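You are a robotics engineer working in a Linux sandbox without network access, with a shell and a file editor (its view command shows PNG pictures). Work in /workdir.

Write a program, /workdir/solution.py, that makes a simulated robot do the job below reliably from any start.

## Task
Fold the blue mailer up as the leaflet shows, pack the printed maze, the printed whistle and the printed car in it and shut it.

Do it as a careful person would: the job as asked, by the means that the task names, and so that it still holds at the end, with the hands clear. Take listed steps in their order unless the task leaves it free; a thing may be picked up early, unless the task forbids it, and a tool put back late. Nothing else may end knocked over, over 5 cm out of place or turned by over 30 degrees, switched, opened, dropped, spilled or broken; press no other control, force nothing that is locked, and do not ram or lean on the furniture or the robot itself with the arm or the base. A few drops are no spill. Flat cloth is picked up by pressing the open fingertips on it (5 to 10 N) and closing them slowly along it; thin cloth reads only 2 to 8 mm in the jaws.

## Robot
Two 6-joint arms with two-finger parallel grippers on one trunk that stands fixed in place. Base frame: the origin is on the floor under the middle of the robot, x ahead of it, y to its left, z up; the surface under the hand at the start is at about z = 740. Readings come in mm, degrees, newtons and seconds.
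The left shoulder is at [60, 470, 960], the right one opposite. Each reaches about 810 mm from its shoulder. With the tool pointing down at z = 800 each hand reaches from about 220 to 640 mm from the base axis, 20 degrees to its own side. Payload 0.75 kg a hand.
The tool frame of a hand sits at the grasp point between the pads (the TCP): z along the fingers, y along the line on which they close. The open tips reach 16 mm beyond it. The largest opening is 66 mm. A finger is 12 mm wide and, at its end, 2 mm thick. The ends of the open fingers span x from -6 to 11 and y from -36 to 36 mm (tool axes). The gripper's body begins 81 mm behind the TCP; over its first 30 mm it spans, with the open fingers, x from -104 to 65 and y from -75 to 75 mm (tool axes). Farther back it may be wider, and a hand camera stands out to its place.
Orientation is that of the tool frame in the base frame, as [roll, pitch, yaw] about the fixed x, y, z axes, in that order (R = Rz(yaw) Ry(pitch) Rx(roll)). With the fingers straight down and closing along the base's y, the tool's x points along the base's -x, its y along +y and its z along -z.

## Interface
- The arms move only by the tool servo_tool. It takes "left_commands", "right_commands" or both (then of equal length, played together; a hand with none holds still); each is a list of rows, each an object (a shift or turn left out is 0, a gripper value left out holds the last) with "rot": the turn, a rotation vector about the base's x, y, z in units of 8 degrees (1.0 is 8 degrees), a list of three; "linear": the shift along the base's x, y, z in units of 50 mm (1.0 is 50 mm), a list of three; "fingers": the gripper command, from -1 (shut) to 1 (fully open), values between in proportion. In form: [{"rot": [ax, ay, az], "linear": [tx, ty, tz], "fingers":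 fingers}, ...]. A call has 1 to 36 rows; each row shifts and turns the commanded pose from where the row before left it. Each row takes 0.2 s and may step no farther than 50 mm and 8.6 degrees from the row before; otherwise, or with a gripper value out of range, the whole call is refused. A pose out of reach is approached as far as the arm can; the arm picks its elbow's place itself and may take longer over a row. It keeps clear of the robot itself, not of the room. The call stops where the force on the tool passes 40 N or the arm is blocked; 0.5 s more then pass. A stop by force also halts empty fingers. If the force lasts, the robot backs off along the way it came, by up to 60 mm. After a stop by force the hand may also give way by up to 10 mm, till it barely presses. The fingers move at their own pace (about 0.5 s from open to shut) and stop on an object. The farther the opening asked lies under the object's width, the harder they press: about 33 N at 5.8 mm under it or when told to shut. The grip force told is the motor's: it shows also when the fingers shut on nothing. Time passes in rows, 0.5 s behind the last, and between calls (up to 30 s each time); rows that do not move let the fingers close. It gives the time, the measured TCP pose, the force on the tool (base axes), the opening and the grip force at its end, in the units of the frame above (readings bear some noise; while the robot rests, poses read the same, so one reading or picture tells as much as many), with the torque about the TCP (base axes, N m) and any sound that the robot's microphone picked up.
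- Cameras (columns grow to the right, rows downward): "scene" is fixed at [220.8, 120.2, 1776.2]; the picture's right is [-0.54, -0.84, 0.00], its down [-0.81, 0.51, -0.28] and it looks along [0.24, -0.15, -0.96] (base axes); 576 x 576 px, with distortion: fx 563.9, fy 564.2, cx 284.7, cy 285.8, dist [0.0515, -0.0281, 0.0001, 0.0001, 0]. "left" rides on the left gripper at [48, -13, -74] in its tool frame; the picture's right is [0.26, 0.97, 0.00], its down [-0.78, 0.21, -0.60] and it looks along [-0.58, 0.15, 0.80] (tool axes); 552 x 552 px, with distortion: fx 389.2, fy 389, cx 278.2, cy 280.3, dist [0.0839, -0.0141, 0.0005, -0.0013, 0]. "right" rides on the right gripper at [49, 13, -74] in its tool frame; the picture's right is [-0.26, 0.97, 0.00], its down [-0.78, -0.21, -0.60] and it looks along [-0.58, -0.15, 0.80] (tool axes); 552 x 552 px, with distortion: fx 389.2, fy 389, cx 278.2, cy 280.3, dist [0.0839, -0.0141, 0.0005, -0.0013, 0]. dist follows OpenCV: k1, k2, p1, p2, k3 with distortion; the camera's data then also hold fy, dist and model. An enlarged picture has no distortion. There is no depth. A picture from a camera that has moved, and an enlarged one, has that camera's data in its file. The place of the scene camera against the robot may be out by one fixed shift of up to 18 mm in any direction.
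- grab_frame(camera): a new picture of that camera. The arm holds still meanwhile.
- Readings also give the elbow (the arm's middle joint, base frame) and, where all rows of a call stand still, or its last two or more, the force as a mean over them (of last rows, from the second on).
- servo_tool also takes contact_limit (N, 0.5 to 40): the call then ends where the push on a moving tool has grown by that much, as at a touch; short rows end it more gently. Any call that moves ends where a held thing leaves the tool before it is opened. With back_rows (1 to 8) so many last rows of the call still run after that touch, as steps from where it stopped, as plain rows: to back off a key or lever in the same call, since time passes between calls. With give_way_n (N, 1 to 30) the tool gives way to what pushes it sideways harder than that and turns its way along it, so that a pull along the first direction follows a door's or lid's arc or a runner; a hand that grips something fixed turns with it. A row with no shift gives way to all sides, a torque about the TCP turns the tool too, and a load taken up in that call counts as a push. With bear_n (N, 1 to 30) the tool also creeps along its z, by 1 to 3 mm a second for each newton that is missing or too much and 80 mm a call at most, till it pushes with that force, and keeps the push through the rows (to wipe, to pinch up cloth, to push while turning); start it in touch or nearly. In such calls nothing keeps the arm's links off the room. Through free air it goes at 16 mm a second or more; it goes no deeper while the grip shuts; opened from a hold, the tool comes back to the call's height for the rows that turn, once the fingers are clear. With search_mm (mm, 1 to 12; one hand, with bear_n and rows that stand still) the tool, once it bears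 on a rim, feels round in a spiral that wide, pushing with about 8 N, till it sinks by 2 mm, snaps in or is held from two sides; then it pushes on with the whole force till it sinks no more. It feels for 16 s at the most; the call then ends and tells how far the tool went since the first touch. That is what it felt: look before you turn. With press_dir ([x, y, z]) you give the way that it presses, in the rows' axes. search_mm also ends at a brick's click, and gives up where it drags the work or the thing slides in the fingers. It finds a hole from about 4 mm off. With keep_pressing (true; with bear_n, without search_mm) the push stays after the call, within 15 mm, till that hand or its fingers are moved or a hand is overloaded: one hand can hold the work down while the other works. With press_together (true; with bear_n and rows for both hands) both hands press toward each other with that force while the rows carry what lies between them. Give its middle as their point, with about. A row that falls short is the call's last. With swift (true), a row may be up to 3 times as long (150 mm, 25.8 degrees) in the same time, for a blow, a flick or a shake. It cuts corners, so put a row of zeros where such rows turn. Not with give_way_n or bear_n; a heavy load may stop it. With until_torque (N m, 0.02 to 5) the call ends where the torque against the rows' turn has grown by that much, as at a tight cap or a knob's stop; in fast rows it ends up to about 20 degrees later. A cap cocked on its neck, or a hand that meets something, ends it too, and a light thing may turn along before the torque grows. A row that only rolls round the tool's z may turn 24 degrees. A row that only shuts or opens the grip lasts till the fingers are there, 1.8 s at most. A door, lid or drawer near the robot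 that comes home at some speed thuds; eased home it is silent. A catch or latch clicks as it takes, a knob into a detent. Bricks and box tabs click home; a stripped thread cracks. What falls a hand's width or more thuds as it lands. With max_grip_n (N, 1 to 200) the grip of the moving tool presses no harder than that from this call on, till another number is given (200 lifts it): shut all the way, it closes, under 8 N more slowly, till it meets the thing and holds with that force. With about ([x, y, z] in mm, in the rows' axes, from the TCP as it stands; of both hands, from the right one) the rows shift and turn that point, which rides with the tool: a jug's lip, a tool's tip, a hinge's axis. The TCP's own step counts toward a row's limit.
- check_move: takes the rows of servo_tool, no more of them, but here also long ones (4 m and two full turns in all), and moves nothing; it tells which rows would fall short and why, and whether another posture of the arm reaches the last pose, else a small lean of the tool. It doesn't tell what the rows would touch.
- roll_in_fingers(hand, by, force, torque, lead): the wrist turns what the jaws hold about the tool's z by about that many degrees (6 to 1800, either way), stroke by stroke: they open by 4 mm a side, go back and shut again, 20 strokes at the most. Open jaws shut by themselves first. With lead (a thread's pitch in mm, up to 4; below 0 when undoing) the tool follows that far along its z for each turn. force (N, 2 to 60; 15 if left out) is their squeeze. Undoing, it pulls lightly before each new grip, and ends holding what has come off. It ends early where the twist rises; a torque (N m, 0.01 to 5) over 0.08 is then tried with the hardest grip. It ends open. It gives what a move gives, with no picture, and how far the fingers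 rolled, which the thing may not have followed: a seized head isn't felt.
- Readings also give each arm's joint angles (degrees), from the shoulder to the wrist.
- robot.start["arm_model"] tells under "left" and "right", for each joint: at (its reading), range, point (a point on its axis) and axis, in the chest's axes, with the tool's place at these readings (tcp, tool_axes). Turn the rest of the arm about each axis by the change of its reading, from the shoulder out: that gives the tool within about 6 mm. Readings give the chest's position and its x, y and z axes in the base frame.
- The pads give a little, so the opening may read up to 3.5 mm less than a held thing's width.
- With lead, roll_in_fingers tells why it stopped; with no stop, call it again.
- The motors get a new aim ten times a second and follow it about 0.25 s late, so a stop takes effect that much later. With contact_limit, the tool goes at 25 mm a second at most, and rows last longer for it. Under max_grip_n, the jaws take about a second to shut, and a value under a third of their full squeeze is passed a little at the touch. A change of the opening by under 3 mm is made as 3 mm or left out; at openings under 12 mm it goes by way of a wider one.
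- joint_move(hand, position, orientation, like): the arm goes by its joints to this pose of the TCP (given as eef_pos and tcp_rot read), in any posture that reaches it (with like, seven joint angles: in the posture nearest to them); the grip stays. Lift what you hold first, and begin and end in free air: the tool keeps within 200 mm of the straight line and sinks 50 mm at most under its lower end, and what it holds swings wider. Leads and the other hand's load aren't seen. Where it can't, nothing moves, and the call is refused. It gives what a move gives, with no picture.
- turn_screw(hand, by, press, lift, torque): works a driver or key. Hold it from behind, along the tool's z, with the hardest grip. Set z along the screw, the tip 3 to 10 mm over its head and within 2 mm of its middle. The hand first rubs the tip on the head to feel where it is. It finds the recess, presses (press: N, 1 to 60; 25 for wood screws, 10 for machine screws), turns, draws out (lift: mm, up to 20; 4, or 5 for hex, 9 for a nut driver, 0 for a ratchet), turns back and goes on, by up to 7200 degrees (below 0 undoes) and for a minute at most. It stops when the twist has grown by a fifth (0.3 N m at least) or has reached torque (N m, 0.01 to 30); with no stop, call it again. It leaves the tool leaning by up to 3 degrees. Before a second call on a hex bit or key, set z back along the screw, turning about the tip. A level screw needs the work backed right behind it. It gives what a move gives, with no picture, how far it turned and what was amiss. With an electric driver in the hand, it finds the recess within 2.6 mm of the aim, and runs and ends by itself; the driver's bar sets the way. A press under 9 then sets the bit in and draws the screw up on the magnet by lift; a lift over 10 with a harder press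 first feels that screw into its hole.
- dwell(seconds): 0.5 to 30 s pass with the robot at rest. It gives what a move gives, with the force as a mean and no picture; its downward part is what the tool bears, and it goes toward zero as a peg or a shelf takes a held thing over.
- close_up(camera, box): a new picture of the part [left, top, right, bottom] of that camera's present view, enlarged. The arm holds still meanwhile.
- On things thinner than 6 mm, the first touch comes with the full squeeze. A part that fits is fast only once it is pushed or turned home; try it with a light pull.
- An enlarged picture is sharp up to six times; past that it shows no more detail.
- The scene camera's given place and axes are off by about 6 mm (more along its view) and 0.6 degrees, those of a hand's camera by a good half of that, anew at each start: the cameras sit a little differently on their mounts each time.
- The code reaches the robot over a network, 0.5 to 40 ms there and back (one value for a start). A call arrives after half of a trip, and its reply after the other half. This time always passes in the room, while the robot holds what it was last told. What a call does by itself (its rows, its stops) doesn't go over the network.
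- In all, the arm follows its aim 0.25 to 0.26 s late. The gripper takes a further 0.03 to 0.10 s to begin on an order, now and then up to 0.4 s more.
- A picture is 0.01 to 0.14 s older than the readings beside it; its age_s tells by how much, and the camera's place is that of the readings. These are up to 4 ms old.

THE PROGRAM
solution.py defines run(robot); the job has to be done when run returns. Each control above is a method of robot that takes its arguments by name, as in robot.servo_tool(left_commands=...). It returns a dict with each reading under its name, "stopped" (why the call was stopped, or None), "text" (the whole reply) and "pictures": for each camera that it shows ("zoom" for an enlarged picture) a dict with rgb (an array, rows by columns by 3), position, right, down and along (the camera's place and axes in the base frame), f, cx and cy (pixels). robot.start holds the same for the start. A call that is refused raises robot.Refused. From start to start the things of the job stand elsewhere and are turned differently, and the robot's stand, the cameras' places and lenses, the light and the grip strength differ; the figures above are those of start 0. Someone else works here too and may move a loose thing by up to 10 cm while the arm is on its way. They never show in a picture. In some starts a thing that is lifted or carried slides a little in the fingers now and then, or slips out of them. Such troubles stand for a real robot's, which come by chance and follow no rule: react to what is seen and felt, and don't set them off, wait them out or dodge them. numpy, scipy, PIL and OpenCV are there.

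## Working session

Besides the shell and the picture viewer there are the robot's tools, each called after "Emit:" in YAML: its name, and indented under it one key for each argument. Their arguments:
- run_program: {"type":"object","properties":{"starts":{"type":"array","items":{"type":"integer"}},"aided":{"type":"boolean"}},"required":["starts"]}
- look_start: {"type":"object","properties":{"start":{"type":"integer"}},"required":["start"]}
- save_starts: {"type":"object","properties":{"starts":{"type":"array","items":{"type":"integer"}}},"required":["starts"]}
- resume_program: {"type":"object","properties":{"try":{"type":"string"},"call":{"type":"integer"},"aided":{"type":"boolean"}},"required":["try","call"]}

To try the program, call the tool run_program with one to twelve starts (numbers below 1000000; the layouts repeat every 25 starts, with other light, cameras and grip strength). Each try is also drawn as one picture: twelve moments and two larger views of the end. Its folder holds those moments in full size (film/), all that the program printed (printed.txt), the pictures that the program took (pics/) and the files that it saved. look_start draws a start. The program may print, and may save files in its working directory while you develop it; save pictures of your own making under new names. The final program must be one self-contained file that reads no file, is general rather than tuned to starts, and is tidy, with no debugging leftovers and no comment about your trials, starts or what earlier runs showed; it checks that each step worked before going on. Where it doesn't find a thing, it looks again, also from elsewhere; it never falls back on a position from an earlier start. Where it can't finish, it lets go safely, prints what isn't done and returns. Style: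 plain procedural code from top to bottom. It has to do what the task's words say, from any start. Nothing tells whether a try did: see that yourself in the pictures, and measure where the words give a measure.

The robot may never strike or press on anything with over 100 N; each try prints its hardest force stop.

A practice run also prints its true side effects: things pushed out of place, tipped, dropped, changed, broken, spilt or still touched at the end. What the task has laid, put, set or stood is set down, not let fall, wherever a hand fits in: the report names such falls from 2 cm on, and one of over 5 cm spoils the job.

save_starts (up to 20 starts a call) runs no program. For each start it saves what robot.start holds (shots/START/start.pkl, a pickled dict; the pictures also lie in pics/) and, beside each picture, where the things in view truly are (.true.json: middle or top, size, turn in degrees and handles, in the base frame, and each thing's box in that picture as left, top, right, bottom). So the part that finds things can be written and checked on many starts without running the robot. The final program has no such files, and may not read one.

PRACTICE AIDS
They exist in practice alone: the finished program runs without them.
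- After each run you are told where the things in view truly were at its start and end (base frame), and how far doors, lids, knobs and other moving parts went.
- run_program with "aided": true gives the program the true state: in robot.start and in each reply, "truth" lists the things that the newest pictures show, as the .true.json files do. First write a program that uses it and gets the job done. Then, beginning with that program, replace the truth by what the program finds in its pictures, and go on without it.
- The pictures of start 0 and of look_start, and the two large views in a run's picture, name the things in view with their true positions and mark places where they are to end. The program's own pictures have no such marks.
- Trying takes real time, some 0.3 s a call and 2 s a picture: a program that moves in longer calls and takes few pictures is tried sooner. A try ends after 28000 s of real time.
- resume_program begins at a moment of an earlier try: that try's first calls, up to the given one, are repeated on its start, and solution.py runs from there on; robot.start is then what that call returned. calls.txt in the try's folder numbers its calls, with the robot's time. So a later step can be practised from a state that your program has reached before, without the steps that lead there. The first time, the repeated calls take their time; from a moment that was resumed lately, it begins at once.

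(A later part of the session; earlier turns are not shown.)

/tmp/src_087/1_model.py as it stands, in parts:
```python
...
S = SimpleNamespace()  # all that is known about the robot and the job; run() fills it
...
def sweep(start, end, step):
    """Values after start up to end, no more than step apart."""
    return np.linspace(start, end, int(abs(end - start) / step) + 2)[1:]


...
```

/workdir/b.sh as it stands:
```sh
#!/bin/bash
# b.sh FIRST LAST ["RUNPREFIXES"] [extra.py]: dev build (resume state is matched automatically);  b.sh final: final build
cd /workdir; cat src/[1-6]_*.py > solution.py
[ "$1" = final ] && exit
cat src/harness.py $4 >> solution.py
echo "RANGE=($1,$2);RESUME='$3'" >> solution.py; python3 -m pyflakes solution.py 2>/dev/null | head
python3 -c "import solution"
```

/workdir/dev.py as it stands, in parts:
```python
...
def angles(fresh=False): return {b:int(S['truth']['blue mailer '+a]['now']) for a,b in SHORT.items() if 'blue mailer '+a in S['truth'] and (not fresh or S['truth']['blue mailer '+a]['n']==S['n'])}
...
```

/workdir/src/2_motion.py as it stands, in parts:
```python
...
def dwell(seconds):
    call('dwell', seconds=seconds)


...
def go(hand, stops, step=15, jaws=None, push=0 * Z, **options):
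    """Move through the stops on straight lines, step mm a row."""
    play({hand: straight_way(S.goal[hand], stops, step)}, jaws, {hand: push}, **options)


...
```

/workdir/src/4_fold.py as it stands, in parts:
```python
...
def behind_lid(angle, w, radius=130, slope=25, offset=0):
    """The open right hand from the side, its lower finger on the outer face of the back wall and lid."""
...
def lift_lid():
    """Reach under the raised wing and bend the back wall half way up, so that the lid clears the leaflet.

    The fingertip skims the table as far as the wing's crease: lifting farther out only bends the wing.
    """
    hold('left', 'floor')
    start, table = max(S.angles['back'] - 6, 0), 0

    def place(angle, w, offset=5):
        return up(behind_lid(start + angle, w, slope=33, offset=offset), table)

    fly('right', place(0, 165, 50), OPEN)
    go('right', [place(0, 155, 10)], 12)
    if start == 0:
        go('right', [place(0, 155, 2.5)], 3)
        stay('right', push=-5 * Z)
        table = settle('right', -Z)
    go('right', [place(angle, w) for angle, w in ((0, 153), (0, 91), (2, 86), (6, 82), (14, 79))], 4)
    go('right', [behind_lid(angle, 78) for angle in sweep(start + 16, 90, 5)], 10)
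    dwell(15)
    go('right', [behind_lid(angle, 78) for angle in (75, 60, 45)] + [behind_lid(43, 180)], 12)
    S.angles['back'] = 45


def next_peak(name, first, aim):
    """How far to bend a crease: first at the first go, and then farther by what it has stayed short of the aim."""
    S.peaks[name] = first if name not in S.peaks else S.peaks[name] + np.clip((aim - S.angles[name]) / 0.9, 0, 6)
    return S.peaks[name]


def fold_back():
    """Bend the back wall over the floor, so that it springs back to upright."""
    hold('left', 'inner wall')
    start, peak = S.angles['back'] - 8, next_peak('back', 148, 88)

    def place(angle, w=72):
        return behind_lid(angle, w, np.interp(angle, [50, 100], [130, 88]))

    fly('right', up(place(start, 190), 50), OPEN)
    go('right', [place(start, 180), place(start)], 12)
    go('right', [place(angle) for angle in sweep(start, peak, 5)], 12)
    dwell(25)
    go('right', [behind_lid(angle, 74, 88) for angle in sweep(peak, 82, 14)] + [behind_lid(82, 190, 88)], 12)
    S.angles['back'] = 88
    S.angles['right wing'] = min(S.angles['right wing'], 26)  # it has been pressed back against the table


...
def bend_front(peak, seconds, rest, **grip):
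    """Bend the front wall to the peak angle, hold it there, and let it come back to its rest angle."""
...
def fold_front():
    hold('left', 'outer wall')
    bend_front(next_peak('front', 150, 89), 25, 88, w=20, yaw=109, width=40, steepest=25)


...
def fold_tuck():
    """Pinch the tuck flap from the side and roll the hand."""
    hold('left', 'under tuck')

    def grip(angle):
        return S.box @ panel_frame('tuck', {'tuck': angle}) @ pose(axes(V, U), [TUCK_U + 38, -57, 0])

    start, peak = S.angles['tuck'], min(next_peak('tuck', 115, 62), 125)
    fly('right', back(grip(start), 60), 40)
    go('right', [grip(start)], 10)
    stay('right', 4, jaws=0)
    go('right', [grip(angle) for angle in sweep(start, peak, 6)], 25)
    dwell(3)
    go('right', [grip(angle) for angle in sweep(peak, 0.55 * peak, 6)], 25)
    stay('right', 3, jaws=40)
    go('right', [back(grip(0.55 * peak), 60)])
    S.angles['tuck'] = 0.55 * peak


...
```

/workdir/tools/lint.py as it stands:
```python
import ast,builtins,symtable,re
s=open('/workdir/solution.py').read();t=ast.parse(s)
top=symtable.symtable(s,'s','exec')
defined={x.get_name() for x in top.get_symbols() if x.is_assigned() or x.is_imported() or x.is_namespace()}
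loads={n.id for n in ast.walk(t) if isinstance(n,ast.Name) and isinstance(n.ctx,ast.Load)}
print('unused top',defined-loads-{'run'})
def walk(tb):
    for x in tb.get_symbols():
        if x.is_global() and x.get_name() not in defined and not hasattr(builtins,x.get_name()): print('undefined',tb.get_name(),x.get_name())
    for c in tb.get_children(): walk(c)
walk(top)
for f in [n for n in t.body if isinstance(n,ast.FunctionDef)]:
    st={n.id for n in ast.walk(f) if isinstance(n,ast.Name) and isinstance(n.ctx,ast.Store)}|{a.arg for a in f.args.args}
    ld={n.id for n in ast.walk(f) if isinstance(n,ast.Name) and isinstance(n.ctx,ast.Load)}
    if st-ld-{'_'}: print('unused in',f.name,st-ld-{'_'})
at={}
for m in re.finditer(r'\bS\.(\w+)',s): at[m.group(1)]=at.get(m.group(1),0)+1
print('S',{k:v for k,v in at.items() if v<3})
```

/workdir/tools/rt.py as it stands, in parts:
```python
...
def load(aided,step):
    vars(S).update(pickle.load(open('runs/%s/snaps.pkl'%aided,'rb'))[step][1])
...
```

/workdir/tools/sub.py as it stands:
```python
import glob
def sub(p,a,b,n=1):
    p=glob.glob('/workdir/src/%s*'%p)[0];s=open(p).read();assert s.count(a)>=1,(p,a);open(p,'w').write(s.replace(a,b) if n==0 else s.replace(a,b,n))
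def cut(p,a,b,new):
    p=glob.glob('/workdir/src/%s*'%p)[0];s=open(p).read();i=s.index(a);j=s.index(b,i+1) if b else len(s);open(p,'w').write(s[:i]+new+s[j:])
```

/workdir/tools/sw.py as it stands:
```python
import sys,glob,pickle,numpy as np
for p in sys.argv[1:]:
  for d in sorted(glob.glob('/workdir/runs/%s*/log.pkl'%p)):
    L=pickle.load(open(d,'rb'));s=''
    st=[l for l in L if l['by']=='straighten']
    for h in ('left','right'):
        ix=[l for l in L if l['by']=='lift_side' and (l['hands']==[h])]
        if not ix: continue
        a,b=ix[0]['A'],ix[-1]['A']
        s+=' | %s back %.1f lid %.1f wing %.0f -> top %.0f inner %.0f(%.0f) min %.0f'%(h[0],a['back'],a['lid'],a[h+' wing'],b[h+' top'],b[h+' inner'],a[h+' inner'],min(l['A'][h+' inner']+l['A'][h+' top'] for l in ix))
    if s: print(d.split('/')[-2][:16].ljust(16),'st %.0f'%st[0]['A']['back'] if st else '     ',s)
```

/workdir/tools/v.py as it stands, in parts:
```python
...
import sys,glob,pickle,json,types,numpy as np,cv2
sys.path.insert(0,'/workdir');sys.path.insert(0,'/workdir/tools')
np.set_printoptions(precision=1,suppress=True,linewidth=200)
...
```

Emit:
resume_program:
  try: "113_start52499"
  call: 358
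  aided: true

```text
start 52499: the program ran to its end; ended at 1024 s after 68 calls; force stops 0; side effects: order box is still touched; picture: runs/115_start52499/film.png
truly, at the start (base frame, mm): blue mailer middle [328.0, -103.0, 741.0], turned -77.0 degrees; printed maze middle [382.0, 198.0, 748.0], turned -179.0 degrees; blue mailer inside top [331.0, -103.0, 743.0], turned -77.0 degrees; printed whistle middle [546.0, 121.0, 748.0], turned -108.0 degrees; printed car middle [480.0, 216.0, 749.0], turned 171.0 degrees; transfer tape middle [285.0, 230.0, 750.0], turned -99.0 degrees; blue mailer front wall middle [239.0, -124.0, 741.0], turned to 0.0 degrees (shut 90.0, open 0.0); blue mailer right outer wall middle [356.0, -226.0, 741.0], turned to -0.0 degrees (shut 90.0, open 0.0); blue mailer left inner wall middle [283.0, 88.0, 741.0], turned to 0.0 degrees (shut 90.0, open 0.0); blue mailer back wall middle [417.0, -83.0, 741.0], turned to -0.0 degrees (shut 90.0, open 0.0); blue mailer right front ear middle [266.0, -237.0, 741.0], turned to -0.0 degrees (shut 90.0, open 0.0); blue mailer right wall top middle [364.0, -261.0, 741.0], turned to 0.0 degrees (shut 90.0, open 0.0); blue mailer left wall top middle [291.0, 54.0, 741.0], turned to 0.0 degrees (shut 90.0, open 0.0); blue mailer right back ear middle [442.0, -196.0, 741.0], turned to 0.0 degrees (shut 90.0, open 0.0); blue mailer left outer wall middle [299.0, 19.0, 741.0], turned to -0.0 degrees (shut 90.0, open 0.0); blue mailer right inner wall middle [372.0, -295.0, 741.0], turned to 0.0 degrees (shut 90.0, open 0.0)
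truly, at the end (base frame, mm): blue mailer middle [407.0, -109.0, 741.0], turned -88.0 degrees; printed maze middle [538.0, 349.0, 748.0], turned -154.0 degrees; blue mailer inside top [411.0, -109.0, 743.0], turned -88.0 degrees; printed whistle middle [397.0, 343.0, 748.0], turned -20.0 degrees; printed car middle [459.0, 351.0, 749.0], turned -154.0 degrees; blue mailer front wall middle [348.0, -111.0, 774.0], turned to 89.4 degrees (shut 90.0, open 0.0); blue mailer right front ear middle [377.0, -198.0, 773.0], turned to 93.2 degrees (shut 90.0, open 0.0); blue mailer right outer wall middle [411.0, -235.0, 742.0], turned to 0.1 degrees (shut 90.0, open 0.0); blue mailer right back ear middle [443.0, -197.0, 774.0], turned to 91.4 degrees (shut 90.0, open 0.0); blue mailer back wall middle [467.0, -107.0, 774.0], turned to 88.1 degrees (shut 90.0, open 0.0); blue mailer left front ear middle [372.0, -20.0, 773.0], turned to 89.5 degrees (shut 90.0, open 0.0); blue mailer right wall top middle [412.0, -271.0, 742.0], turned to 0.2 degrees (shut 90.0, open 0.0); blue mailer left inner wall middle [405.0, -23.0, 774.0], turned to 87.1 degrees (shut 90.0, open 0.0); blue mailer left outer wall middle [405.0, -15.0, 774.0], turned to 89.6 degrees (shut 90.0, open 0.0); blue mailer left wall top middle [405.0, -19.0, 806.0], turned to 92.3 degrees (shut 90.0, open 0.0); blue mailer right inner wall middle [413.0, -306.0, 742.0], turned to -0.1 degrees (shut 90.0, open 0.0)
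truly, parts that move: blue mailer front wall turns from 90 (shut) to 0 (open) degrees: 0 at the start, 0 to 89.6 on the way, 89.4 at the end; blue mailer right outer wall turns from 90 (shut) to 0 (open) degrees: -0 at the start, -0 to 0.1 on the way, 0.1 at the end; blue mailer left inner wall turns from 90 (shut) to 0 (open) degrees: 0 at the start, 0 to 110 on the way, 87.1 at the end; blue mailer back wall turns from 90 (shut) to 0 (open) degrees: -0 at the start, -0 to 92 on the way, 88.1 at the end; blue mailer right front ear turns from 90 (shut) to 0 (open) degrees: -0 at the start, -0 to 93.3 on the way, 93.2 at the end; blue mailer right wall top turns from 90 (shut) to 0 (open) degrees: 0 at the start, 0 to 0.2 on the way, 0.2 at the end; blue mailer left wall top turns from 90 (shut) to 0 (open) degrees: 0 at the start, 0 to 99.1 on the way, 92.3 at the end; blue mailer right back ear turns from 90 (shut) to 0 (open) degrees: 0 at the start, 0 to 91.6 on the way, 91.4 at the end
ok
```

```bash
cd /workdir; cat runs/115_start52499/out.txt | head -60; python3 tools/sw.py 115
```

```text
resumed 113_start52499 c358 mismatch 0.2
== step 8 call 358 t 872 real 0
358 ease_back
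   366 see 0.93 404,-103,1.2 e-3,4,0.0 back=86 wingR=26(-0)
366 pry_side left
   379 see 0.87 404,-105,1.2 e-4,3,0.0 innerL=16 wingR=26(-0)
379 lift_side left
    close 384 lift_side l.rail/innerL=3
   391 see 0.88 403,-104,0.8 e-5,4,-0.3 outerL=50 wingR=25(-0)
391 roll_side left
    398 STOP stopped in row 3 (left hand): the held thing left the tool; the commanded pose is now the measured one ['wrapped', 'roll_side']
    407 heard click, click
   415 see 0.84 404,-105,1.5 e-4,3,-0.1 back=88 outerL=89 topL=82(80) innerL=98 wingR=25(-0)
415 latch_side left
   426 see 0.85 404,-106,1.6 e-3,3,0.0 topL=82(92) innerL=98(87) wingR=25(-0)
== step 9 call 426 t 1024 real 126
115_start52499          | l back 86.2 lid 1.2 wing 1 -> top 1 inner 17(16) min 17
```

```bash
cd /workdir; sed -n '1,/== step 6/p' runs/113_start52499/out.txt | cut -c1-200; python3 - <<'E'
import pickle,numpy as np
np.set_printoptions(precision=1,suppress=True)
for d in ('113_start52499','100_start28326'):
    L=pickle.load(open('/workdir/runs/%s/log.pkl'%d,'rb'))
    for l in L:
        if l['by']=='fold_back': print(d,l['n'],{k:round(l['A'][k],1) for k in('back','lid','right wing','right back ear','left back ear')},(np.linalg.inv(l['B'])@l['true']['right'])[:3,3],(np.linalg.inv(l['B'])@l['goal']['right'])[:3,3],l['read']['right_ft_force'])
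E
```

```text
== step 0 call 2 t 3 real 1
  cal misfit 0.61 [8, 8] [ 0.5 -0.3  0.4 -1.7  0.9 -1. ] [-0.9 -0.4  0.2  3.4  0.7  2.4]
== step 1 call 42 t 103 real 60
42 set_aside car
   46 car [475. 219.] 172 [24. 52.] [480.0, 216.0, 749.0] 171.0 0
   59 car [455. 353.] 24 [25. 52.] [459.0, 351.0, 749.0] -154.0 0
59 set_aside whistle
   61 whistle [545. 134.] -91 [24. 51.] [546.0, 121.0, 748.0] -108.0 0
   74 whistle [381. 349.] -3 [25. 52.] [397.0, 343.0, 748.0] -20.0 0
74 set_aside maze
   76 maze [378. 200.] 90 [47. 47.] [382.0, 198.0, 748.0] -179.0 0
   89 maze [534. 351.] 27 [48. 48.] [538.0, 349.0, 748.0] -154.0 0
== step 2 call 90 t 184 real 103
   94 see 0.94 323,-100,13.1 e-4,4,0.1
94 drag
   113 see 0.95 298,-104,1.5 e-5,4,0.0
== step 3 call 113 t 220 real 128
113 pry_wing
   125 see 0.94 299,-104,1.3 e-4,4,-0.2
   138 see 0.92 299,-106,2.1 e-4,4,0.1 wingR=28
138 lift_lid
   151 see 0.94 300,-106,1.9 e-4,4,-0.1
   163 see 0.90 300,-104,2.8 e-5,4,-0.0 back=43
163 drag
   184 see 0.94 400,-103,0.1 e-4,4,-0.1 back=40
== step 4 call 184 t 379 real 237
184 fold_back
   196 see 0.93 400,-103,0.2 e-4,4,-0.0
    SETBACK 196 fold_back no free way
196 recover
   203 see 0.93 401,-103,0.2 e-4,5,0.0
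203 fold_back
   215 see 0.92 401,-104,0.3 e-5,4,0.1
   224 see 0.80 399,-105,-0.9 e-4,3,-0.0 back=91 earBL=-24(-22) earBR=-25(-22) wingR=28(-1)
== step 5 call 224 t 486 real 312
224 pry_front
   237 see 0.73 400,-106,-0.7 e-3,2,0.1 wingR=27(-1)
   250 see 0.68 403,-106,0.3 e-0,-0,0.3 front=15(18) wingR=28(-1)
250 lift_front
   261 see 0.73 401,-105,0.3 e-2,1,0.3 front=48 wingR=27(-1)
261 fold_front
   274 see 0.75 400,-104,0.1 e-4,4,-0.0 back=89 wingR=27(-1)
   286 see 0.89 403,-104,1.4 e-4,3,0.2 front=89 earFL=-14 earFR=-15 wingR=26(-1)
== step 6 call 286 t 632 real 421
113_start52499 217 {'back': 38.9, 'lid': -0.6, 'right wing': 27.7, 'right back ear': 0.0, 'left back ear': 0.1} [146.8 -53.2  91.9] [147.8 -56.5  92.6] [-9.4, -3.0, 4.0]
113_start52499 218 {'back': 141.2, 'lid': 4.6, 'right wing': 13.3, 'right back ear': -6.8, 'left back ear': -6.8} [-39.3 -66.9  57.2] [-54.3 -69.5  40.9] [7.1, -3.6, 15.6]
113_start52499 219 {'back': np.float64(151.6), 'lid': -0.1, 'right wing': -10.4, 'right back ear': -42.9, 'left back ear': -42.9} [-46.2 -67.6  47.3] [-52.8 -69.8  40.9] [4.2, -0.8, 8.4]
113_start52499 220 {'back': np.float64(109.2), 'lid': -0.1, 'right wing': -0.8, 'right back ear': -22.0, 'left back ear': -22.0} [  41.2 -181.6   95. ] [  40.8 -184.    92.1] [-3.8, 1.3, -0.6]
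100_start28326 234 {'back': 39.2, 'lid': -0.7, 'right wing': 26.0, 'right back ear': 0.0, 'left back ear': 0.1} [152.8 -61.   93.3] [153.4 -62.7  92.1] [-11.2, -3.0, 2.8]
100_start28326 235 {'back': 139.7, 'lid': 5.5, 'right wing': 17.0, 'right back ear': -4.4, 'left back ear': -4.4} [-36.4 -74.7  58.9] [-46.7 -75.   48.9] [5.6, -3.4, 13.6]
100_start28326 236 {'back': np.float64(146.4), 'lid': -0.0, 'right wing': 10.0, 'right back ear': -24.1, 'left back ear': -24.1} [-41.1 -74.9  53.3] [-45.6 -75.   48.9] [2.7, -1.2, 7.5]
100_start28326 237 {'back': np.float64(114.4), 'lid': -0.0, 'right wing': 19.1, 'right back ear': -10.8, 'left back ear': -10.8} [  39.3 -190.9   91.8] [  40.4 -190.2   92.1] [5.1, -0.3, -5.8]
```

```bash
cd /workdir; python3 - <<'E'
import sys;sys.path.insert(0,'/workdir/tools')
from sub import *
sub('4','''    """How far to bend a crease: first at the first go, and then farther by what it has stayed short of the aim."""
    S.peaks[name] = first if name not in S.peaks else S.peaks[name] + np.clip((aim - S.angles[name]) / 0.9, 0, 6)
    return S.peaks[name]
''','''    """How far to bend a crease: first until it has been held there, then farther by what it stays short of the aim."""
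    return first if name not in S.peaks else S.peaks[name] + np.clip((aim - S.angles[name]) / 0.9, 0, 6)


def let_set(name, peak, seconds):
    dwell(seconds)
    S.peaks[name] = peak
''')
sub('4','''    dwell(25)
    go('right', [behind_lid(angle, 74, 88)''','''    let_set('back', peak, 25)
    go('right', [behind_lid(angle, 74, 88)''')
sub('4','''    bend_front(next_peak('front', 150, 89), 25, 88, w=20, yaw=109, width=40, steepest=25)
''','''    peak = next_peak('front', 150, 89)
    bend_front(peak, 25, 88, w=20, yaw=109, width=40, steepest=25)
    S.peaks['front'] = peak
''')
sub('4','''    dwell(15)
    go(hand, [place(angle, 17)''','''    let_set(name, peak, 15)
    go(hand, [place(angle, 17)''')
sub('4','''    dwell(3)
    go('right', [grip(angle)''','''    let_set('tuck', peak, 3)
    go('right', [grip(angle)''')
sub('4','''    dwell(15)
    go(hand, [place(angle) for angle in sweep(peak, 85, 12)], 9)''','''    let_set(name, peak, 15)
    go(hand, [place(angle) for angle in sweep(peak, 85, 12)], 9)''')
E
grep -n "peaks\|let_set" src/[1-6]*.py; grep -h SETBACK runs/08[6-9]*/out.txt runs/09*/out.txt runs/1*/out.txt | awk '{$2="";print}' | cut -c1-90 | sed 's/row [0-9]*/row N/' | sort | uniq -c | sort -rn | head -20; cat src/5_toys.py
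```

```text
src/4_fold.py:231:    return first if name not in S.peaks else S.peaks[name] + np.clip((aim - S.angles[name]) / 0.9, 0, 6)
src/4_fold.py:234:def let_set(name, peak, seconds):
src/4_fold.py:236:    S.peaks[name] = peak
src/4_fold.py:250:    let_set('back', peak, 25)
src/4_fold.py:296:    S.peaks['front'] = peak
src/4_fold.py:316:    let_set(name, peak, 15)
src/4_fold.py:339:    aim = S.peaks['ease'] = S.peaks.get('ease', 91) - 3
src/4_fold.py:357:    peak = S.peaks['flat wing'] = S.peaks.get('flat wing', -21) - 6
src/4_fold.py:499:    let_set('tuck', peak, 3)
src/4_fold.py:519:    let_set(name, peak, 15)
src/6_main.py:76:    S.command, S.goal, S.push, S.trail, S.bare_view, S.toys, S.peaks = ({} for _ in range(7))
     21 SETBACK  look the mailer is not where it was
      7 SETBACK  press_wing the mailer is not where it was
      5 SETBACK  close_lid the fingers have slipped off the mailer
      4 SETBACK  set_aside the maze is not in the fingers
      3 SETBACK  pack the maze is not in the fingers
      2 SETBACK  set_aside the whistle is not in the fingers
      2 SETBACK  set_aside the car is not in the fingers
      2 SETBACK  pry_front stopped in row N (left hand): the force on the tool passed its limit at
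      1 SETBACK  roll_side stopped in row N (right hand): the force on the tool passed its limit 
      1 SETBACK  pack the whistle is not in the fingers
      1 SETBACK  fold_back no free way
# ---------------------------------------------------------------- the toys

TOY_WIDTH = {'car': 26, 'whistle': 26, 'maze': 44}  # between the jaws
TOY_SLOT = {'maze': (12, 0), 'whistle': (12, 53), 'car': (12, -53)}  # (u, v) in the box, in the order of packing
WAITING_SPOTS = [(455, 350), (535, 350), (375, 350), (530, 270)]  # on the table, clear of the folding
SURVEY_SPOTS = [(490, 220), (370, 270), (560, 120), (470, 340), (300, 150), (420, 60), (300, -100), (520, -60)]
PACKING_LEAN = 20


def toy_masks(view):
    """The pixels of each toy, by its colour against that of the wood."""
    red, green, blue = np.moveaxis(np.log(view.rgb + 6), 2, 0)
    wood = (view.tone < 0.1) & (view.rgb[..., 0] > 90)
    greenness, blueness = (channel - red - np.median(np.r_[(channel - red)[wood], [usual] * 500])
                           for channel, usual in ((green, -0.25), (blue, -0.7)))
    lit, yellowness = view.rgb.max(2) > 22, greenness - blueness  # inside the mailer all is dim and bluish
    return {'car': lit & (greenness < -0.3), 'whistle': lit & (greenness > 0.42) & (yellowness > -0.42),
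            'maze': lit & (yellowness > 0.16) & (abs(greenness) < 0.22)}


def toys_in(view):
    """Each toy in view: the point to grip it by, the bearing of its length, and its footprint."""
    grid = np.moveaxis(np.mgrid[150:720, -400:460, 0:1][..., 0], 0, -1) + (TABLE + 11) * Z
    pixels = project(view, grid).astype(np.float32)
    pixels[(grid - view.camera[:3, 3]) @ view.camera[:3, 2] < 40] = -9
    toys = {}
    for name, mask in toy_masks(view).items():
        plan = cv2.remap(mask.astype(np.uint8), pixels[..., 0], pixels[..., 1], cv2.INTER_NEAREST)
        plan = cv2.morphologyEx(plan, cv2.MORPH_CLOSE, np.ones((5, 5)))
        plan = cv2.morphologyEx(plan, cv2.MORPH_OPEN, np.ones((4, 4)))
        outlines = [outline for outline in cv2.findContours(plan, cv2.RETR_EXTERNAL, cv2.CHAIN_APPROX_NONE)[0]
                    if 300 < cv2.contourArea(outline) < 4500]
        if not outlines:
            continue
        outline = max(outlines, key=cv2.contourArea)
        points = grid[outline[:, 0, 1], outline[:, 0, 0], :2].astype(np.float32)
        middle, size, heading = cv2.minAreaRect(points)
        heading += 90 * (size[1] > size[0])
        if name == 'whistle':
            depth = cv2.distanceTransform(cv2.drawContours(0 * plan, [outline], 0, 1, -1), cv2.DIST_L2, 5)
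            middle = grid[depth > depth.max() - 1.5].mean(0)[:2]  # of its round body
            mouthpiece = points[norm(points - middle, axis=1) > 24]
            heading = bearing((mouthpiece - middle).sum(0))
        toys[name] = SimpleNamespace(place=np.array(middle), heading=heading, outline=points[::3], size=sorted(size))
    return toys


def look_down(spot, distance):
    """Note the toys that the left hand's camera sees from above a spot."""
    tree = obstacles('left')
    for higher in (0, 60, 120, 180):
        for out, near, yaw in ((0, 24, -10), (10, 24, 0), (0, 24, -35), (25, 10, 60), (10, 0, 180)):
            tips = view_pose('left', np.r_[spot, TABLE], (out, near, yaw), distance + higher)
            if reachable('left', tips, 5) and clearance('left', tips, OPEN, tree) > 20:
                fly('left', tips, OPEN)
                seen = toys_in(hand_view('left'))
                S.toys.update(seen)
                return seen
    return {}


def find_toy(name):
    """See a toy from right above: where it was last seen, or else wherever a search finds it."""
    for spot in ([S.toys[name].place] if name in S.toys else []) + SURVEY_SPOTS:
        distance = 240 if name in S.toys else 400
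        for _ in range(4):
            toy = look_down(spot, distance).get(name)
            if toy is None:
                S.toys.pop(name, None)
                break
            if distance < 300 and norm(toy.place - spot) < 20:
                return toy
            spot, distance = toy.place, 240
    raise GiveUp(f'the {name} was not found')


def toy_grip(place, heading, lean, floor=0):
    """The left hand on a toy, jaws across the heading, leaning back along it."""
    rotation = turn(heading * Z) @ tilt('left', 0, lean, 0)
    return back(pose(rotation, np.r_[place, TABLE + floor + 10]), -5 / cos(lean))


def grips(name, toy, leans, askew):
    """The ways to take a toy, as (heading, lean), that the arm reaches with room to spare; the roomiest first."""
    tree, found = obstacles('left'), []
    others = [other.outline for key, other in S.toys.items() if key != name]
    neighbours = cKDTree(np.concatenate(others + [np.zeros((1, 2))]))
    for heading in [toy.heading + a + b for a in range(0, 360, 90 if name == 'maze' else 180) for b in askew]:
        for lean in leans:
            tips = toy_grip(toy.place, heading, lean)
            fingers = apply(tips, np.outer([-1, 1], (TOY_WIDTH[name] / 2 + 11) * V))[:, :2]
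            room = min(neighbours.query(fingers)[0].min() + 2, 16, clearance('left', tips, None, tree, toy.place[0]))
            if room > 6 and all(reachable('left', up(tips, height), 4) for height in (0, 50)):
                found.append((abs(lean) / 20 + abs(inverse('left', tips)[5] + 100) / 100 - room, heading, lean))
    return [(heading, lean) for _, heading, lean in sorted(found)]


def take(name, tips):
    """Grip a toy and lift it just over the others."""
    fly('left', up(tips, 50), TOY_WIDTH[name] + 16, tips[0, 3])
    go('left', [up(tips, 12)], 12)
    go('left', [tips], 4)
    stay('left', jaws=0)
    stay('left')
    S.carrying, S.trail['left'] = True, [tips]
    go('left', [up(tips, 32)], 8)
    check_grip(name)


def check_grip(name):
    if opening('left') < 10:
        raise Setback(f'the {name} is not in the fingers')


def set_down(name, tips, approach):
    """Lower a toy till it rests, open the fingers and leave along the approach."""
    check_grip(name)
    S.carrying, S.toys[name].place = False, tips[:2, 3]
    way_out('left', approach)
    go('left', [blend(tips, approach, 10 / gap(tips, approach)[0])], 10)
    go('left', [up(tips, -1.5)], 3)
    stay('left', 3, jaws=min(max(opening('left'), TOY_WIDTH[name]) + 11, OPEN))
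    go('left', [approach], 12)


def put_back():
    """Return a toy that is still in the fingers to where it was taken from."""
    if S.carrying:
        S.carrying = False
        if opening('left') > 10:
            retreat('left')
        way_out('left', back(S.goal['left'], 50))


def is_waiting(name):
    """Whether a toy lies clear of the folding, in a way that it can be packed from."""
    toy = S.toys[name]
    return toy.place[1] > (250 if toy.place[0] > 470 else 315) and bool(grips(name, toy, [PACKING_LEAN], [0]))


def set_aside(name):
    """Move a toy to a free waiting spot, turned for packing."""
    toy = find_toy(name)
    if is_waiting(name):
        return
    spots = [spot for spot in WAITING_SPOTS
             if all(norm(other.place - spot) > 68 for key, other in S.toys.items() if key != name)]
    for heading, lean in grips(name, toy, (0, 20, -20, -35, -45), (0, 25, -25, 50, -50) if name == 'whistle' else [0]):
        start = toy_grip(toy.place, heading, lean)
        turns = (25 - toy.heading + np.arange(-720, 721, 90 if name == 'maze' else 180))
        for spot, twist in ((spot, twist) for spot in spots for twist in sorted(turns, key=abs)[:2]):
            end = toy_grip(spot, heading + twist, lean)
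            way = [toy_grip(toy.place + share * (spot - toy.place), heading + share * twist, lean)
                   for share in np.linspace(0, 1, 16)]
            if is_free([up(tips, 32) for tips in way] + [end], toy.place[0]):
                take(name, start)
                go('left', [up(tips, 32) for tips in way[1:]], 20)
                set_down(name, end, up(end, 55))
                find_toy(name)
                return
    raise Setback(f'no way to move the {name}')


def is_free(way, far=0):
    """Whether the left hand can follow a way without its wrist winding up or its body meeting anything."""
    tree, rolls = obstacles('left'), [inverse('left', tips)[5] for tips in way]
    return abs(np.diff(rolls)).max() < 90 and all(clearance('left', tips, None, tree, far) > 6 for tips in way)


def is_packed(name):
    """Whether a toy was last seen wholly inside the mailer."""
    if name not in S.toys:
        return False
    outline = apply(inv(S.box), np.c_[S.toys[name].outline, np.full(len(S.toys[name].outline), TABLE)])
    return bool((abs(outline[:, :2]).max(0) < (60, 86)).all())


def pack(name):
    """Carry a toy low over the table to the mailer, lift it over the left wall and set it on the floor."""
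    let_go()
    park('right')
    toy = find_toy(name)
    if is_packed(name):
        return
    if not is_waiting(name):
        set_aside(name)
        return
    heading, lean = grips(name, toy, [PACKING_LEAN], [0])[0]
    u, v = TOY_SLOT[name]
    u -= 8 * cos(heading - toy.heading) * (name == 'whistle')
    ahead = bearing(S.box[:2, 0])
    slot = toy_grip(apply(S.box, [u, v, 0])[:2], ahead, lean, CARD + abs(v) / 15)
    slot[:3, :3] = turn(in_base('left', v * 0.27 * U)) @ slot[:3, :3]  # lean away from the near side wall
    over = up(toy_grip(apply(S.box, [0, 0.6 * v, 0])[:2], ahead, lean), HEIGHT + 26)
    beside = toy_grip(apply(S.box, [-10, 165, 0])[:2], ahead, lean)
    entry = back(slot, 65)
    take(name, toy_grip(toy.place, heading, lean))
    play({'left': joint_way('left', S.goal['left'], [up(toy_grip((410, 290), ahead + 10, lean), 34)])})
    go('left', [up(beside, 32)], 25)
    check_grip(name)
    go('left', [up(beside, HEIGHT + 26), over, entry], 25)
    set_down(name, slot, entry)
    go('left', [up(entry, 45)], 12)
    find_toy(name)
```

```bash
cd /workdir; for s in 41989 46193; do ls runs/112_start$s | tr '\n' ' '; wc -l runs/112_start$s/calls.txt; grep -n -i "stop" runs/112_start$s/calls.txt | cut -c1-220; done; head -5 runs/112_start41989/calls.txt | cut -c1-200; for d in runs/112*; do echo $d $(wc -l < $d/calls.txt) $(cat $d/printed.txt | cut -c1-80); done; cat tools/mont.py; ls runs/112_start41989/film runs/112_start41989/pics | tail -30 | tr '\n' ' '
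```

```text
calls.txt film film.png pics printed.txt solution.py 691 runs/112_start41989/calls.txt
calls.txt film film.png pics printed.txt solution.py 675 runs/112_start46193/calls.txt
1 1.3 s joint_move
2 3.1 s joint_move
3 3.1 s grab_frame
4 6.7 s servo_tool
5 6.7 s grab_frame
runs/112_start41989 691 The mailer is folded, packed and shut.
runs/112_start43040 643 The mailer is folded, packed and shut.
runs/112_start44091 643 The mailer is folded, packed and shut.
runs/112_start45142 658 The mailer is folded, packed and shut.
runs/112_start46193 675 The mailer is folded, packed and shut.
runs/112_start47244 653 The mailer is folded, packed and shut.
runs/112_start48295 686 The mailer is folded, packed and shut.
runs/112_start49346 653 The mailer is folded, packed and shut.
runs/112_start50397 661 The mailer is folded, packed and shut.
runs/112_start51448 669 The mailer is folded, packed and shut.
runs/112_start52499 623 Stopped because the tabs of the left side did not click home. Not done: roll the
runs/112_start53550 640 The mailer is folded, packed and shut.
import sys, cv2, numpy as np
def montage(files, out, cols=3, size=None, labels=None):
    ims=[]
    for i,f in enumerate(files):
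        im=cv2.imread(f) if isinstance(f,str) else f.copy()
        if size: im=cv2.resize(im,(size,int(size*im.shape[0]/im.shape[1])),interpolation=cv2.INTER_AREA if size<im.shape[1] else cv2.INTER_CUBIC)
        lab=labels[i] if labels else (f[-28:] if isinstance(f,str) else str(i))
        cv2.putText(im,lab,(4,16),0,0.5,(0,0,0),3);cv2.putText(im,lab,(4,16),0,0.5,(0,255,255),1)
        ims.append(im)
    h=max(i.shape[0] for i in ims);w=max(i.shape[1] for i in ims)
    rows=(len(ims)+cols-1)//cols
    M=np.zeros((rows*h,cols*w,3),np.uint8)
    for i,im in enumerate(ims):
        r,c=divmod(i,cols);M[r*h:r*h+im.shape[0],c*w:c*w+im.shape[1]]=im
    cv2.imwrite(out,M)
if __name__=='__main__':
    montage(sys.argv[4:],sys.argv[1],int(sys.argv[2]),int(sys.argv[3]) or None)
663_left.json 663_left.png 672_right.json 672_right.png 674_right.json 674_right.png 685_right.json 685_right.png 687_right.json 687_right.png 695_right.json 695_right.png 697_right.json 697_right.png 708_left.json 708_left.png 710_left.json 710_left.png 719_left.json 719_left.png 721_left.json 721_left.png 732_right.json 732_right.png 734_right.json 734_right.png 746_right.json 746_right.png 748_right.json 748_right.png 
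```

```bash
cd /workdir; ./b.sh final; python3 tools/lint.py; python3 -c "import solution"; cp solution.py sol_116.py; python3 -c "print([54601+1051*k for k in range(12)])"
```

```text
unused top set()
S {}
[54601, 55652, 56703, 57754, 58805, 59856, 60907, 61958, 63009, 64060, 65111, 66162]
```

Emit:
run_program:
  starts: [54601,55652,56703,57754,58805,59856,60907,61958,63009,64060,65111,66162]

```text
start 54601: the program ran to its end; ended at 1547 s after 657 calls; force stops 0; side effects: none; picture: runs/116_start54601/film.png
truly, at the start (base frame, mm): blue mailer middle [338.0, -37.0, 741.0], turned -126.0 degrees; printed maze middle [400.0, 268.0, 748.0], turned 179.0 degrees; blue mailer inside top [342.0, -39.0, 743.0], turned -126.0 degrees; printed whistle middle [596.0, 57.0, 748.0], turned -87.0 degrees; printed car middle [578.0, 177.0, 749.0], turned -169.0 degrees; blue mailer front wall middle [264.0, 16.0, 741.0], turned to 0.0 degrees (shut 90.0, open 0.0); blue mailer right outer wall middle [265.0, -139.0, 741.0], turned to -0.0 degrees (shut 90.0, open 0.0); blue mailer right front ear middle [197.0, -79.0, 741.0], turned to -0.0 degrees (shut 90.0, open 0.0); transfer tape middle [285.0, 230.0, 750.0], turned -99.0 degrees; blue mailer right wall top middle [244.0, -168.0, 741.0], turned to 0.0 degrees (shut 90.0, open 0.0); blue mailer back wall middle [413.0, -90.0, 741.0], turned to -0.0 degrees (shut 90.0, open 0.0); blue mailer right back ear middle [344.0, -184.0, 741.0], turned to 0.0 degrees (shut 90.0, open 0.0); blue mailer right inner wall middle [224.0, -197.0, 741.0], turned to 0.0 degrees (shut 90.0, open 0.0); blue mailer left front ear middle [332.0, 110.0, 741.0], turned to -0.0 degrees (shut 90.0,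 open 0.0); blue mailer left outer wall middle [412.0, 66.0, 741.0], turned to -0.0 degrees (shut 90.0, open 0.0); blue mailer left back ear middle [479.0, 6.0, 741.0], turned to 0.0 degrees (shut 90.0, open 0.0)
truly, at the end (base frame, mm): blue mailer middle [392.0, -18.0, 741.0], turned -90.0 degrees; printed maze middle [409.0, -14.0, 751.0], turned 179.0 degrees; blue mailer inside top [396.0, -18.0, 743.0], turned -90.0 degrees; printed whistle middle [403.0, 41.0, 751.0], turned 164.0 degrees; printed car middle [408.0, -68.0, 752.0], turned -179.0 degrees; transfer tape middle [285.0, 230.0, 750.0], turned -99.0 degrees; blue mailer right wall top middle [392.0, -108.0, 806.0], turned to 91.4 degrees (shut 90.0, open 0.0); blue mailer right outer wall middle [392.0, -111.0, 774.0], turned to 89.6 degrees (shut 90.0, open 0.0); blue mailer right inner wall middle [392.0, -104.0, 774.0], turned to 87.9 degrees (shut 90.0, open 0.0); blue mailer right lid wing middle [393.0, -96.0, 780.0], turned to 98.6 degrees (shut 90.0, open 0.0); blue mailer left wall top middle [392.0, 72.0, 806.0], turned to 90.6 degrees (shut 90.0, open 0.0); blue mailer left outer wall middle [392.0, 76.0, 774.0], turned to 89.6 degrees (shut 90.0, open 0.0); blue mailer left front ear middle [359.0, 72.0, 773.0], turned to 89.5 degrees (shut 90.0, open 0.0); blue mailer left inner wall middle [392.0, 68.0, 774.0], turned to 88.8 degrees (shut 90.0, open 0.0); blue mailer left lid wing middle [393.0, 61.0, 780.0], turned to 96.3 degrees (shut 90.0, open 0.0); blue mailer lid middle [392.0, -18.0, 804.0], turned to 91.2 degrees (shut 90.0, open 0.0)
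truly, parts that move: blue mailer front wall turns from 90 (shut) to 0 (open) degrees: 0 at the start, 0 to 150.3 on the way, 89.3 at the end; blue mailer right outer wall turns from 90 (shut) to 0 (open) degrees: -0 at the start, -0.1 to 90.4 on the way, 89.6 at the end; blue mailer right front ear turns from 90 (shut) to 0 (open) degrees: -0 at the start, -36.3 to 152.5 on the way, 89.5 at the end; blue mailer right wall top turns from 90 (shut) to 0 (open) degrees: 0 at the start, 0 to 99.5 on the way, 91.4 at the end; blue mailer back wall turns from 90 (shut) to 0 (open) degrees: -0 at the start, -0.1 to 139.4 on the way, 91.1 at the end; blue mailer right back ear turns from 90 (shut) to 0 (open) degrees: 0 at the start, -24.1 to 153.4 on the way, 89.5 at the end; blue mailer right inner wall turns from 90 (shut) to 0 (open) degrees: 0 at the start, -0.1 to 109.9 on the way, 87.9 at the end; blue mailer left front ear turns from 90 (shut) to 0 (open) degrees: -0 at the start, -36.3 to 155.2 on the way, 89.5 at the end
The mailer is folded, packed and shut.

start 55652: the program ran to its end; ended at 1530 s after 636 calls; force stops 0; side effects: none; picture: runs/116_start55652/film.png
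truly, at the start (base frame, mm): blue mailer middle [330.0, -95.0, 741.0], turned -97.0 degrees; printed maze middle [400.0, 212.0, 748.0], turned 160.0 degrees; blue mailer inside top [334.0, -95.0, 743.0], turned -97.0 degrees; printed whistle middle [474.0, 158.0, 748.0], turned -100.0 degrees; printed car middle [537.0, 217.0, 749.0], turned -147.0 degrees; blue mailer front wall middle [240.0, -84.0, 741.0], turned to 0.0 degrees (shut 90.0, open 0.0); transfer tape middle [285.0, 230.0, 750.0], turned -99.0 degrees; blue mailer right front ear middle [228.0, -200.0, 741.0], turned to -0.0 degrees (shut 90.0, open 0.0); blue mailer left front ear middle [254.0, 31.0, 741.0], turned to -0.0 degrees (shut 90.0, open 0.0); blue mailer right outer wall middle [316.0, -220.0, 741.0], turned to -0.0 degrees (shut 90.0, open 0.0); blue mailer left outer wall middle [345.0, 31.0, 741.0], turned to -0.0 degrees (shut 90.0, open 0.0); blue mailer back wall middle [421.0, -105.0, 741.0], turned to -0.0 degrees (shut 90.0, open 0.0); blue mailer right wall top middle [312.0, -255.0, 741.0], turned to 0.0 degrees (shut 90.0, open 0.0); blue mailer left wall top middle [349.0, 66.0, 741.0], turned to 0.0 degrees (shut 90.0, open 0.0); blue mailer left inner wall middle [353.0, 101.0, 741.0], turned to 0.0 degrees (shut 90.0, open 0.0); blue mailer right back ear middle [407.0, -220.0, 741.0], turned to 0.0 degrees (shut 90.0, open 0.0)
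truly, at the end (base frame, mm): blue mailer middle [395.0, -14.0, 741.0], turned -90.0 degrees; printed maze middle [410.0, -11.0, 751.0], turned 89.0 degrees; blue mailer inside top [399.0, -14.0, 743.0], turned -90.0 degrees; printed whistle middle [400.0, 49.0, 751.0], turned 159.0 degrees; printed car middle [408.0, -68.0, 752.0], turned -178.0 degrees; transfer tape middle [285.0, 230.0, 750.0], turned -99.0 degrees; blue mailer right wall top middle [395.0, -104.0, 806.0], turned to 90.4 degrees (shut 90.0, open 0.0); blue mailer right outer wall middle [395.0, -107.0, 774.0], turned to 89.6 degrees (shut 90.0, open 0.0); blue mailer right inner wall middle [395.0, -100.0, 774.0], turned to 88.9 degrees (shut 90.0, open 0.0); blue mailer right lid wing middle [396.0, -93.0, 780.0], turned to 95.1 degrees (shut 90.0, open 0.0); blue mailer left wall top middle [394.0, 77.0, 807.0], turned to 86.0 degrees (shut 90.0, open 0.0); blue mailer left outer wall middle [394.0, 80.0, 774.0], turned to 89.6 degrees (shut 90.0, open 0.0); blue mailer left front ear middle [361.0, 76.0, 773.0], turned to 89.5 degrees (shut 90.0, open 0.0); blue mailer left inner wall middle [394.0, 73.0, 775.0], turned to 93.4 degrees (shut 90.0, open 0.0); blue mailer left lid wing middle [396.0, 67.0, 780.0], turned to 94.5 degrees (shut 90.0, open 0.0); blue mailer lid middle [395.0, -14.0, 804.0], turned to 91.5 degrees (shut 90.0, open 0.0)
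truly, parts that move: blue mailer front wall turns from 90 (shut) to 0 (open) degrees: 0 at the start, 0 to 147.4 on the way, 89.4 at the end; blue mailer right front ear turns from 90 (shut) to 0 (open) degrees: -0 at the start, -26.2 to 154.6 on the way, 89.5 at the end; blue mailer left front ear turns from 90 (shut) to 0 (open) degrees: -0 at the start, -26.2 to 150.5 on the way, 89.5 at the end; blue mailer right outer wall turns from 90 (shut) to 0 (open) degrees: -0 at the start, -0.1 to 90.4 on the way, 89.6 at the end; blue mailer left outer wall turns from 90 (shut) to 0 (open) degrees: -0 at the start, -0.2 to 90.4 on the way, 89.6 at the end; blue mailer back wall turns from 90 (shut) to 0 (open) degrees: -0 at the start, -0.1 to 139.5 on the way, 90.8 at the end; blue mailer right wall top turns from 90 (shut) to 0 (open) degrees: 0 at the start, 0 to 99.6 on the way, 90.4 at the end; blue mailer left wall top turns from 90 (shut) to 0 (open) degrees: 0 at the start, -0.4 to 99.3 on the way, 86 at the end
The mailer is folded, packed and shut.

start 56703: the program ran to its end; ended at 1518 s after 641 calls; force stops 0; side effects: none; picture: runs/116_start56703/film.png
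truly, at the start (base frame, mm): blue mailer middle [325.0, -43.0, 741.0], turned -85.0 degrees; printed maze middle [397.0, 268.0, 748.0], turned -177.0 degrees; blue mailer inside top [329.0, -43.0, 743.0], turned -85.0 degrees; printed whistle middle [603.0, 106.0, 748.0], turned -79.0 degrees; printed car middle [510.0, 215.0, 749.0], turned -163.0 degrees; transfer tape middle [285.0, 230.0, 750.0], turned -99.0 degrees; blue mailer left inner wall middle [309.0, 153.0, 741.0], turned to 0.0 degrees (shut 90.0, open 0.0); blue mailer left wall top middle [312.0, 118.0, 741.0], turned to 0.0 degrees (shut 90.0, open 0.0); blue mailer left back ear middle [406.0, 80.0, 741.0], turned to 0.0 degrees (shut 90.0, open 0.0); blue mailer left outer wall middle [315.0, 82.0, 741.0], turned to -0.0 degrees (shut 90.0, open 0.0); blue mailer back wall middle [417.0, -36.0, 741.0], turned to -0.0 degrees (shut 90.0, open 0.0); blue mailer left lid wing middle [498.0, 77.0, 741.0], turned to 0.0 degrees (shut 90.0, open 0.0); blue mailer right outer wall middle [336.0, -169.0, 741.0], turned to -0.0 degrees (shut 90.0, open 0.0); blue mailer right back ear middle [425.0, -152.0, 741.0], turned to 0.0 degrees (shut 90.0, open 0.0); blue mailer front wall middle [234.0, -51.0, 741.0], turned to 0.0 degrees (shut 90.0, open 0.0); blue mailer right wall top middle [338.0, -205.0, 741.0], turned to 0.0 degrees (shut 90.0, open 0.0)
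truly, at the end (base frame, mm): blue mailer middle [400.0, -16.0, 741.0], turned -90.0 degrees; printed maze middle [417.0, -13.0, 751.0], turned 178.0 degrees; blue mailer inside top [404.0, -16.0, 743.0], turned -90.0 degrees; printed whistle middle [420.0, 36.0, 751.0], turned -17.0 degrees; printed car middle [416.0, -69.0, 752.0], turned 179.0 degrees; transfer tape middle [285.0, 230.0, 750.0], turned -99.0 degrees; blue mailer right wall top middle [399.0, -106.0, 806.0], turned to 92.5 degrees (shut 90.0, open 0.0); blue mailer right outer wall middle [399.0, -110.0, 774.0], turned to 89.6 degrees (shut 90.0, open 0.0); blue mailer right inner wall middle [399.0, -102.0, 774.0], turned to 86.9 degrees (shut 90.0, open 0.0); blue mailer right lid wing middle [400.0, -95.0, 780.0], turned to 98.2 degrees (shut 90.0, open 0.0); blue mailer left wall top middle [400.0, 74.0, 806.0], turned to 92.8 degrees (shut 90.0, open 0.0); blue mailer left outer wall middle [400.0, 77.0, 774.0], turned to 89.6 degrees (shut 90.0, open 0.0); blue mailer left front ear middle [367.0, 74.0, 773.0], turned to 89.5 degrees (shut 90.0, open 0.0); blue mailer left inner wall middle [400.0, 70.0, 774.0], turned to 86.6 degrees (shut 90.0, open 0.0); blue mailer left lid wing middle [401.0, 62.0, 780.0], turned to 98.2 degrees (shut 90.0, open 0.0); blue mailer lid middle [400.0, -16.0, 804.0], turned to 91.2 degrees (shut 90.0, open 0.0)
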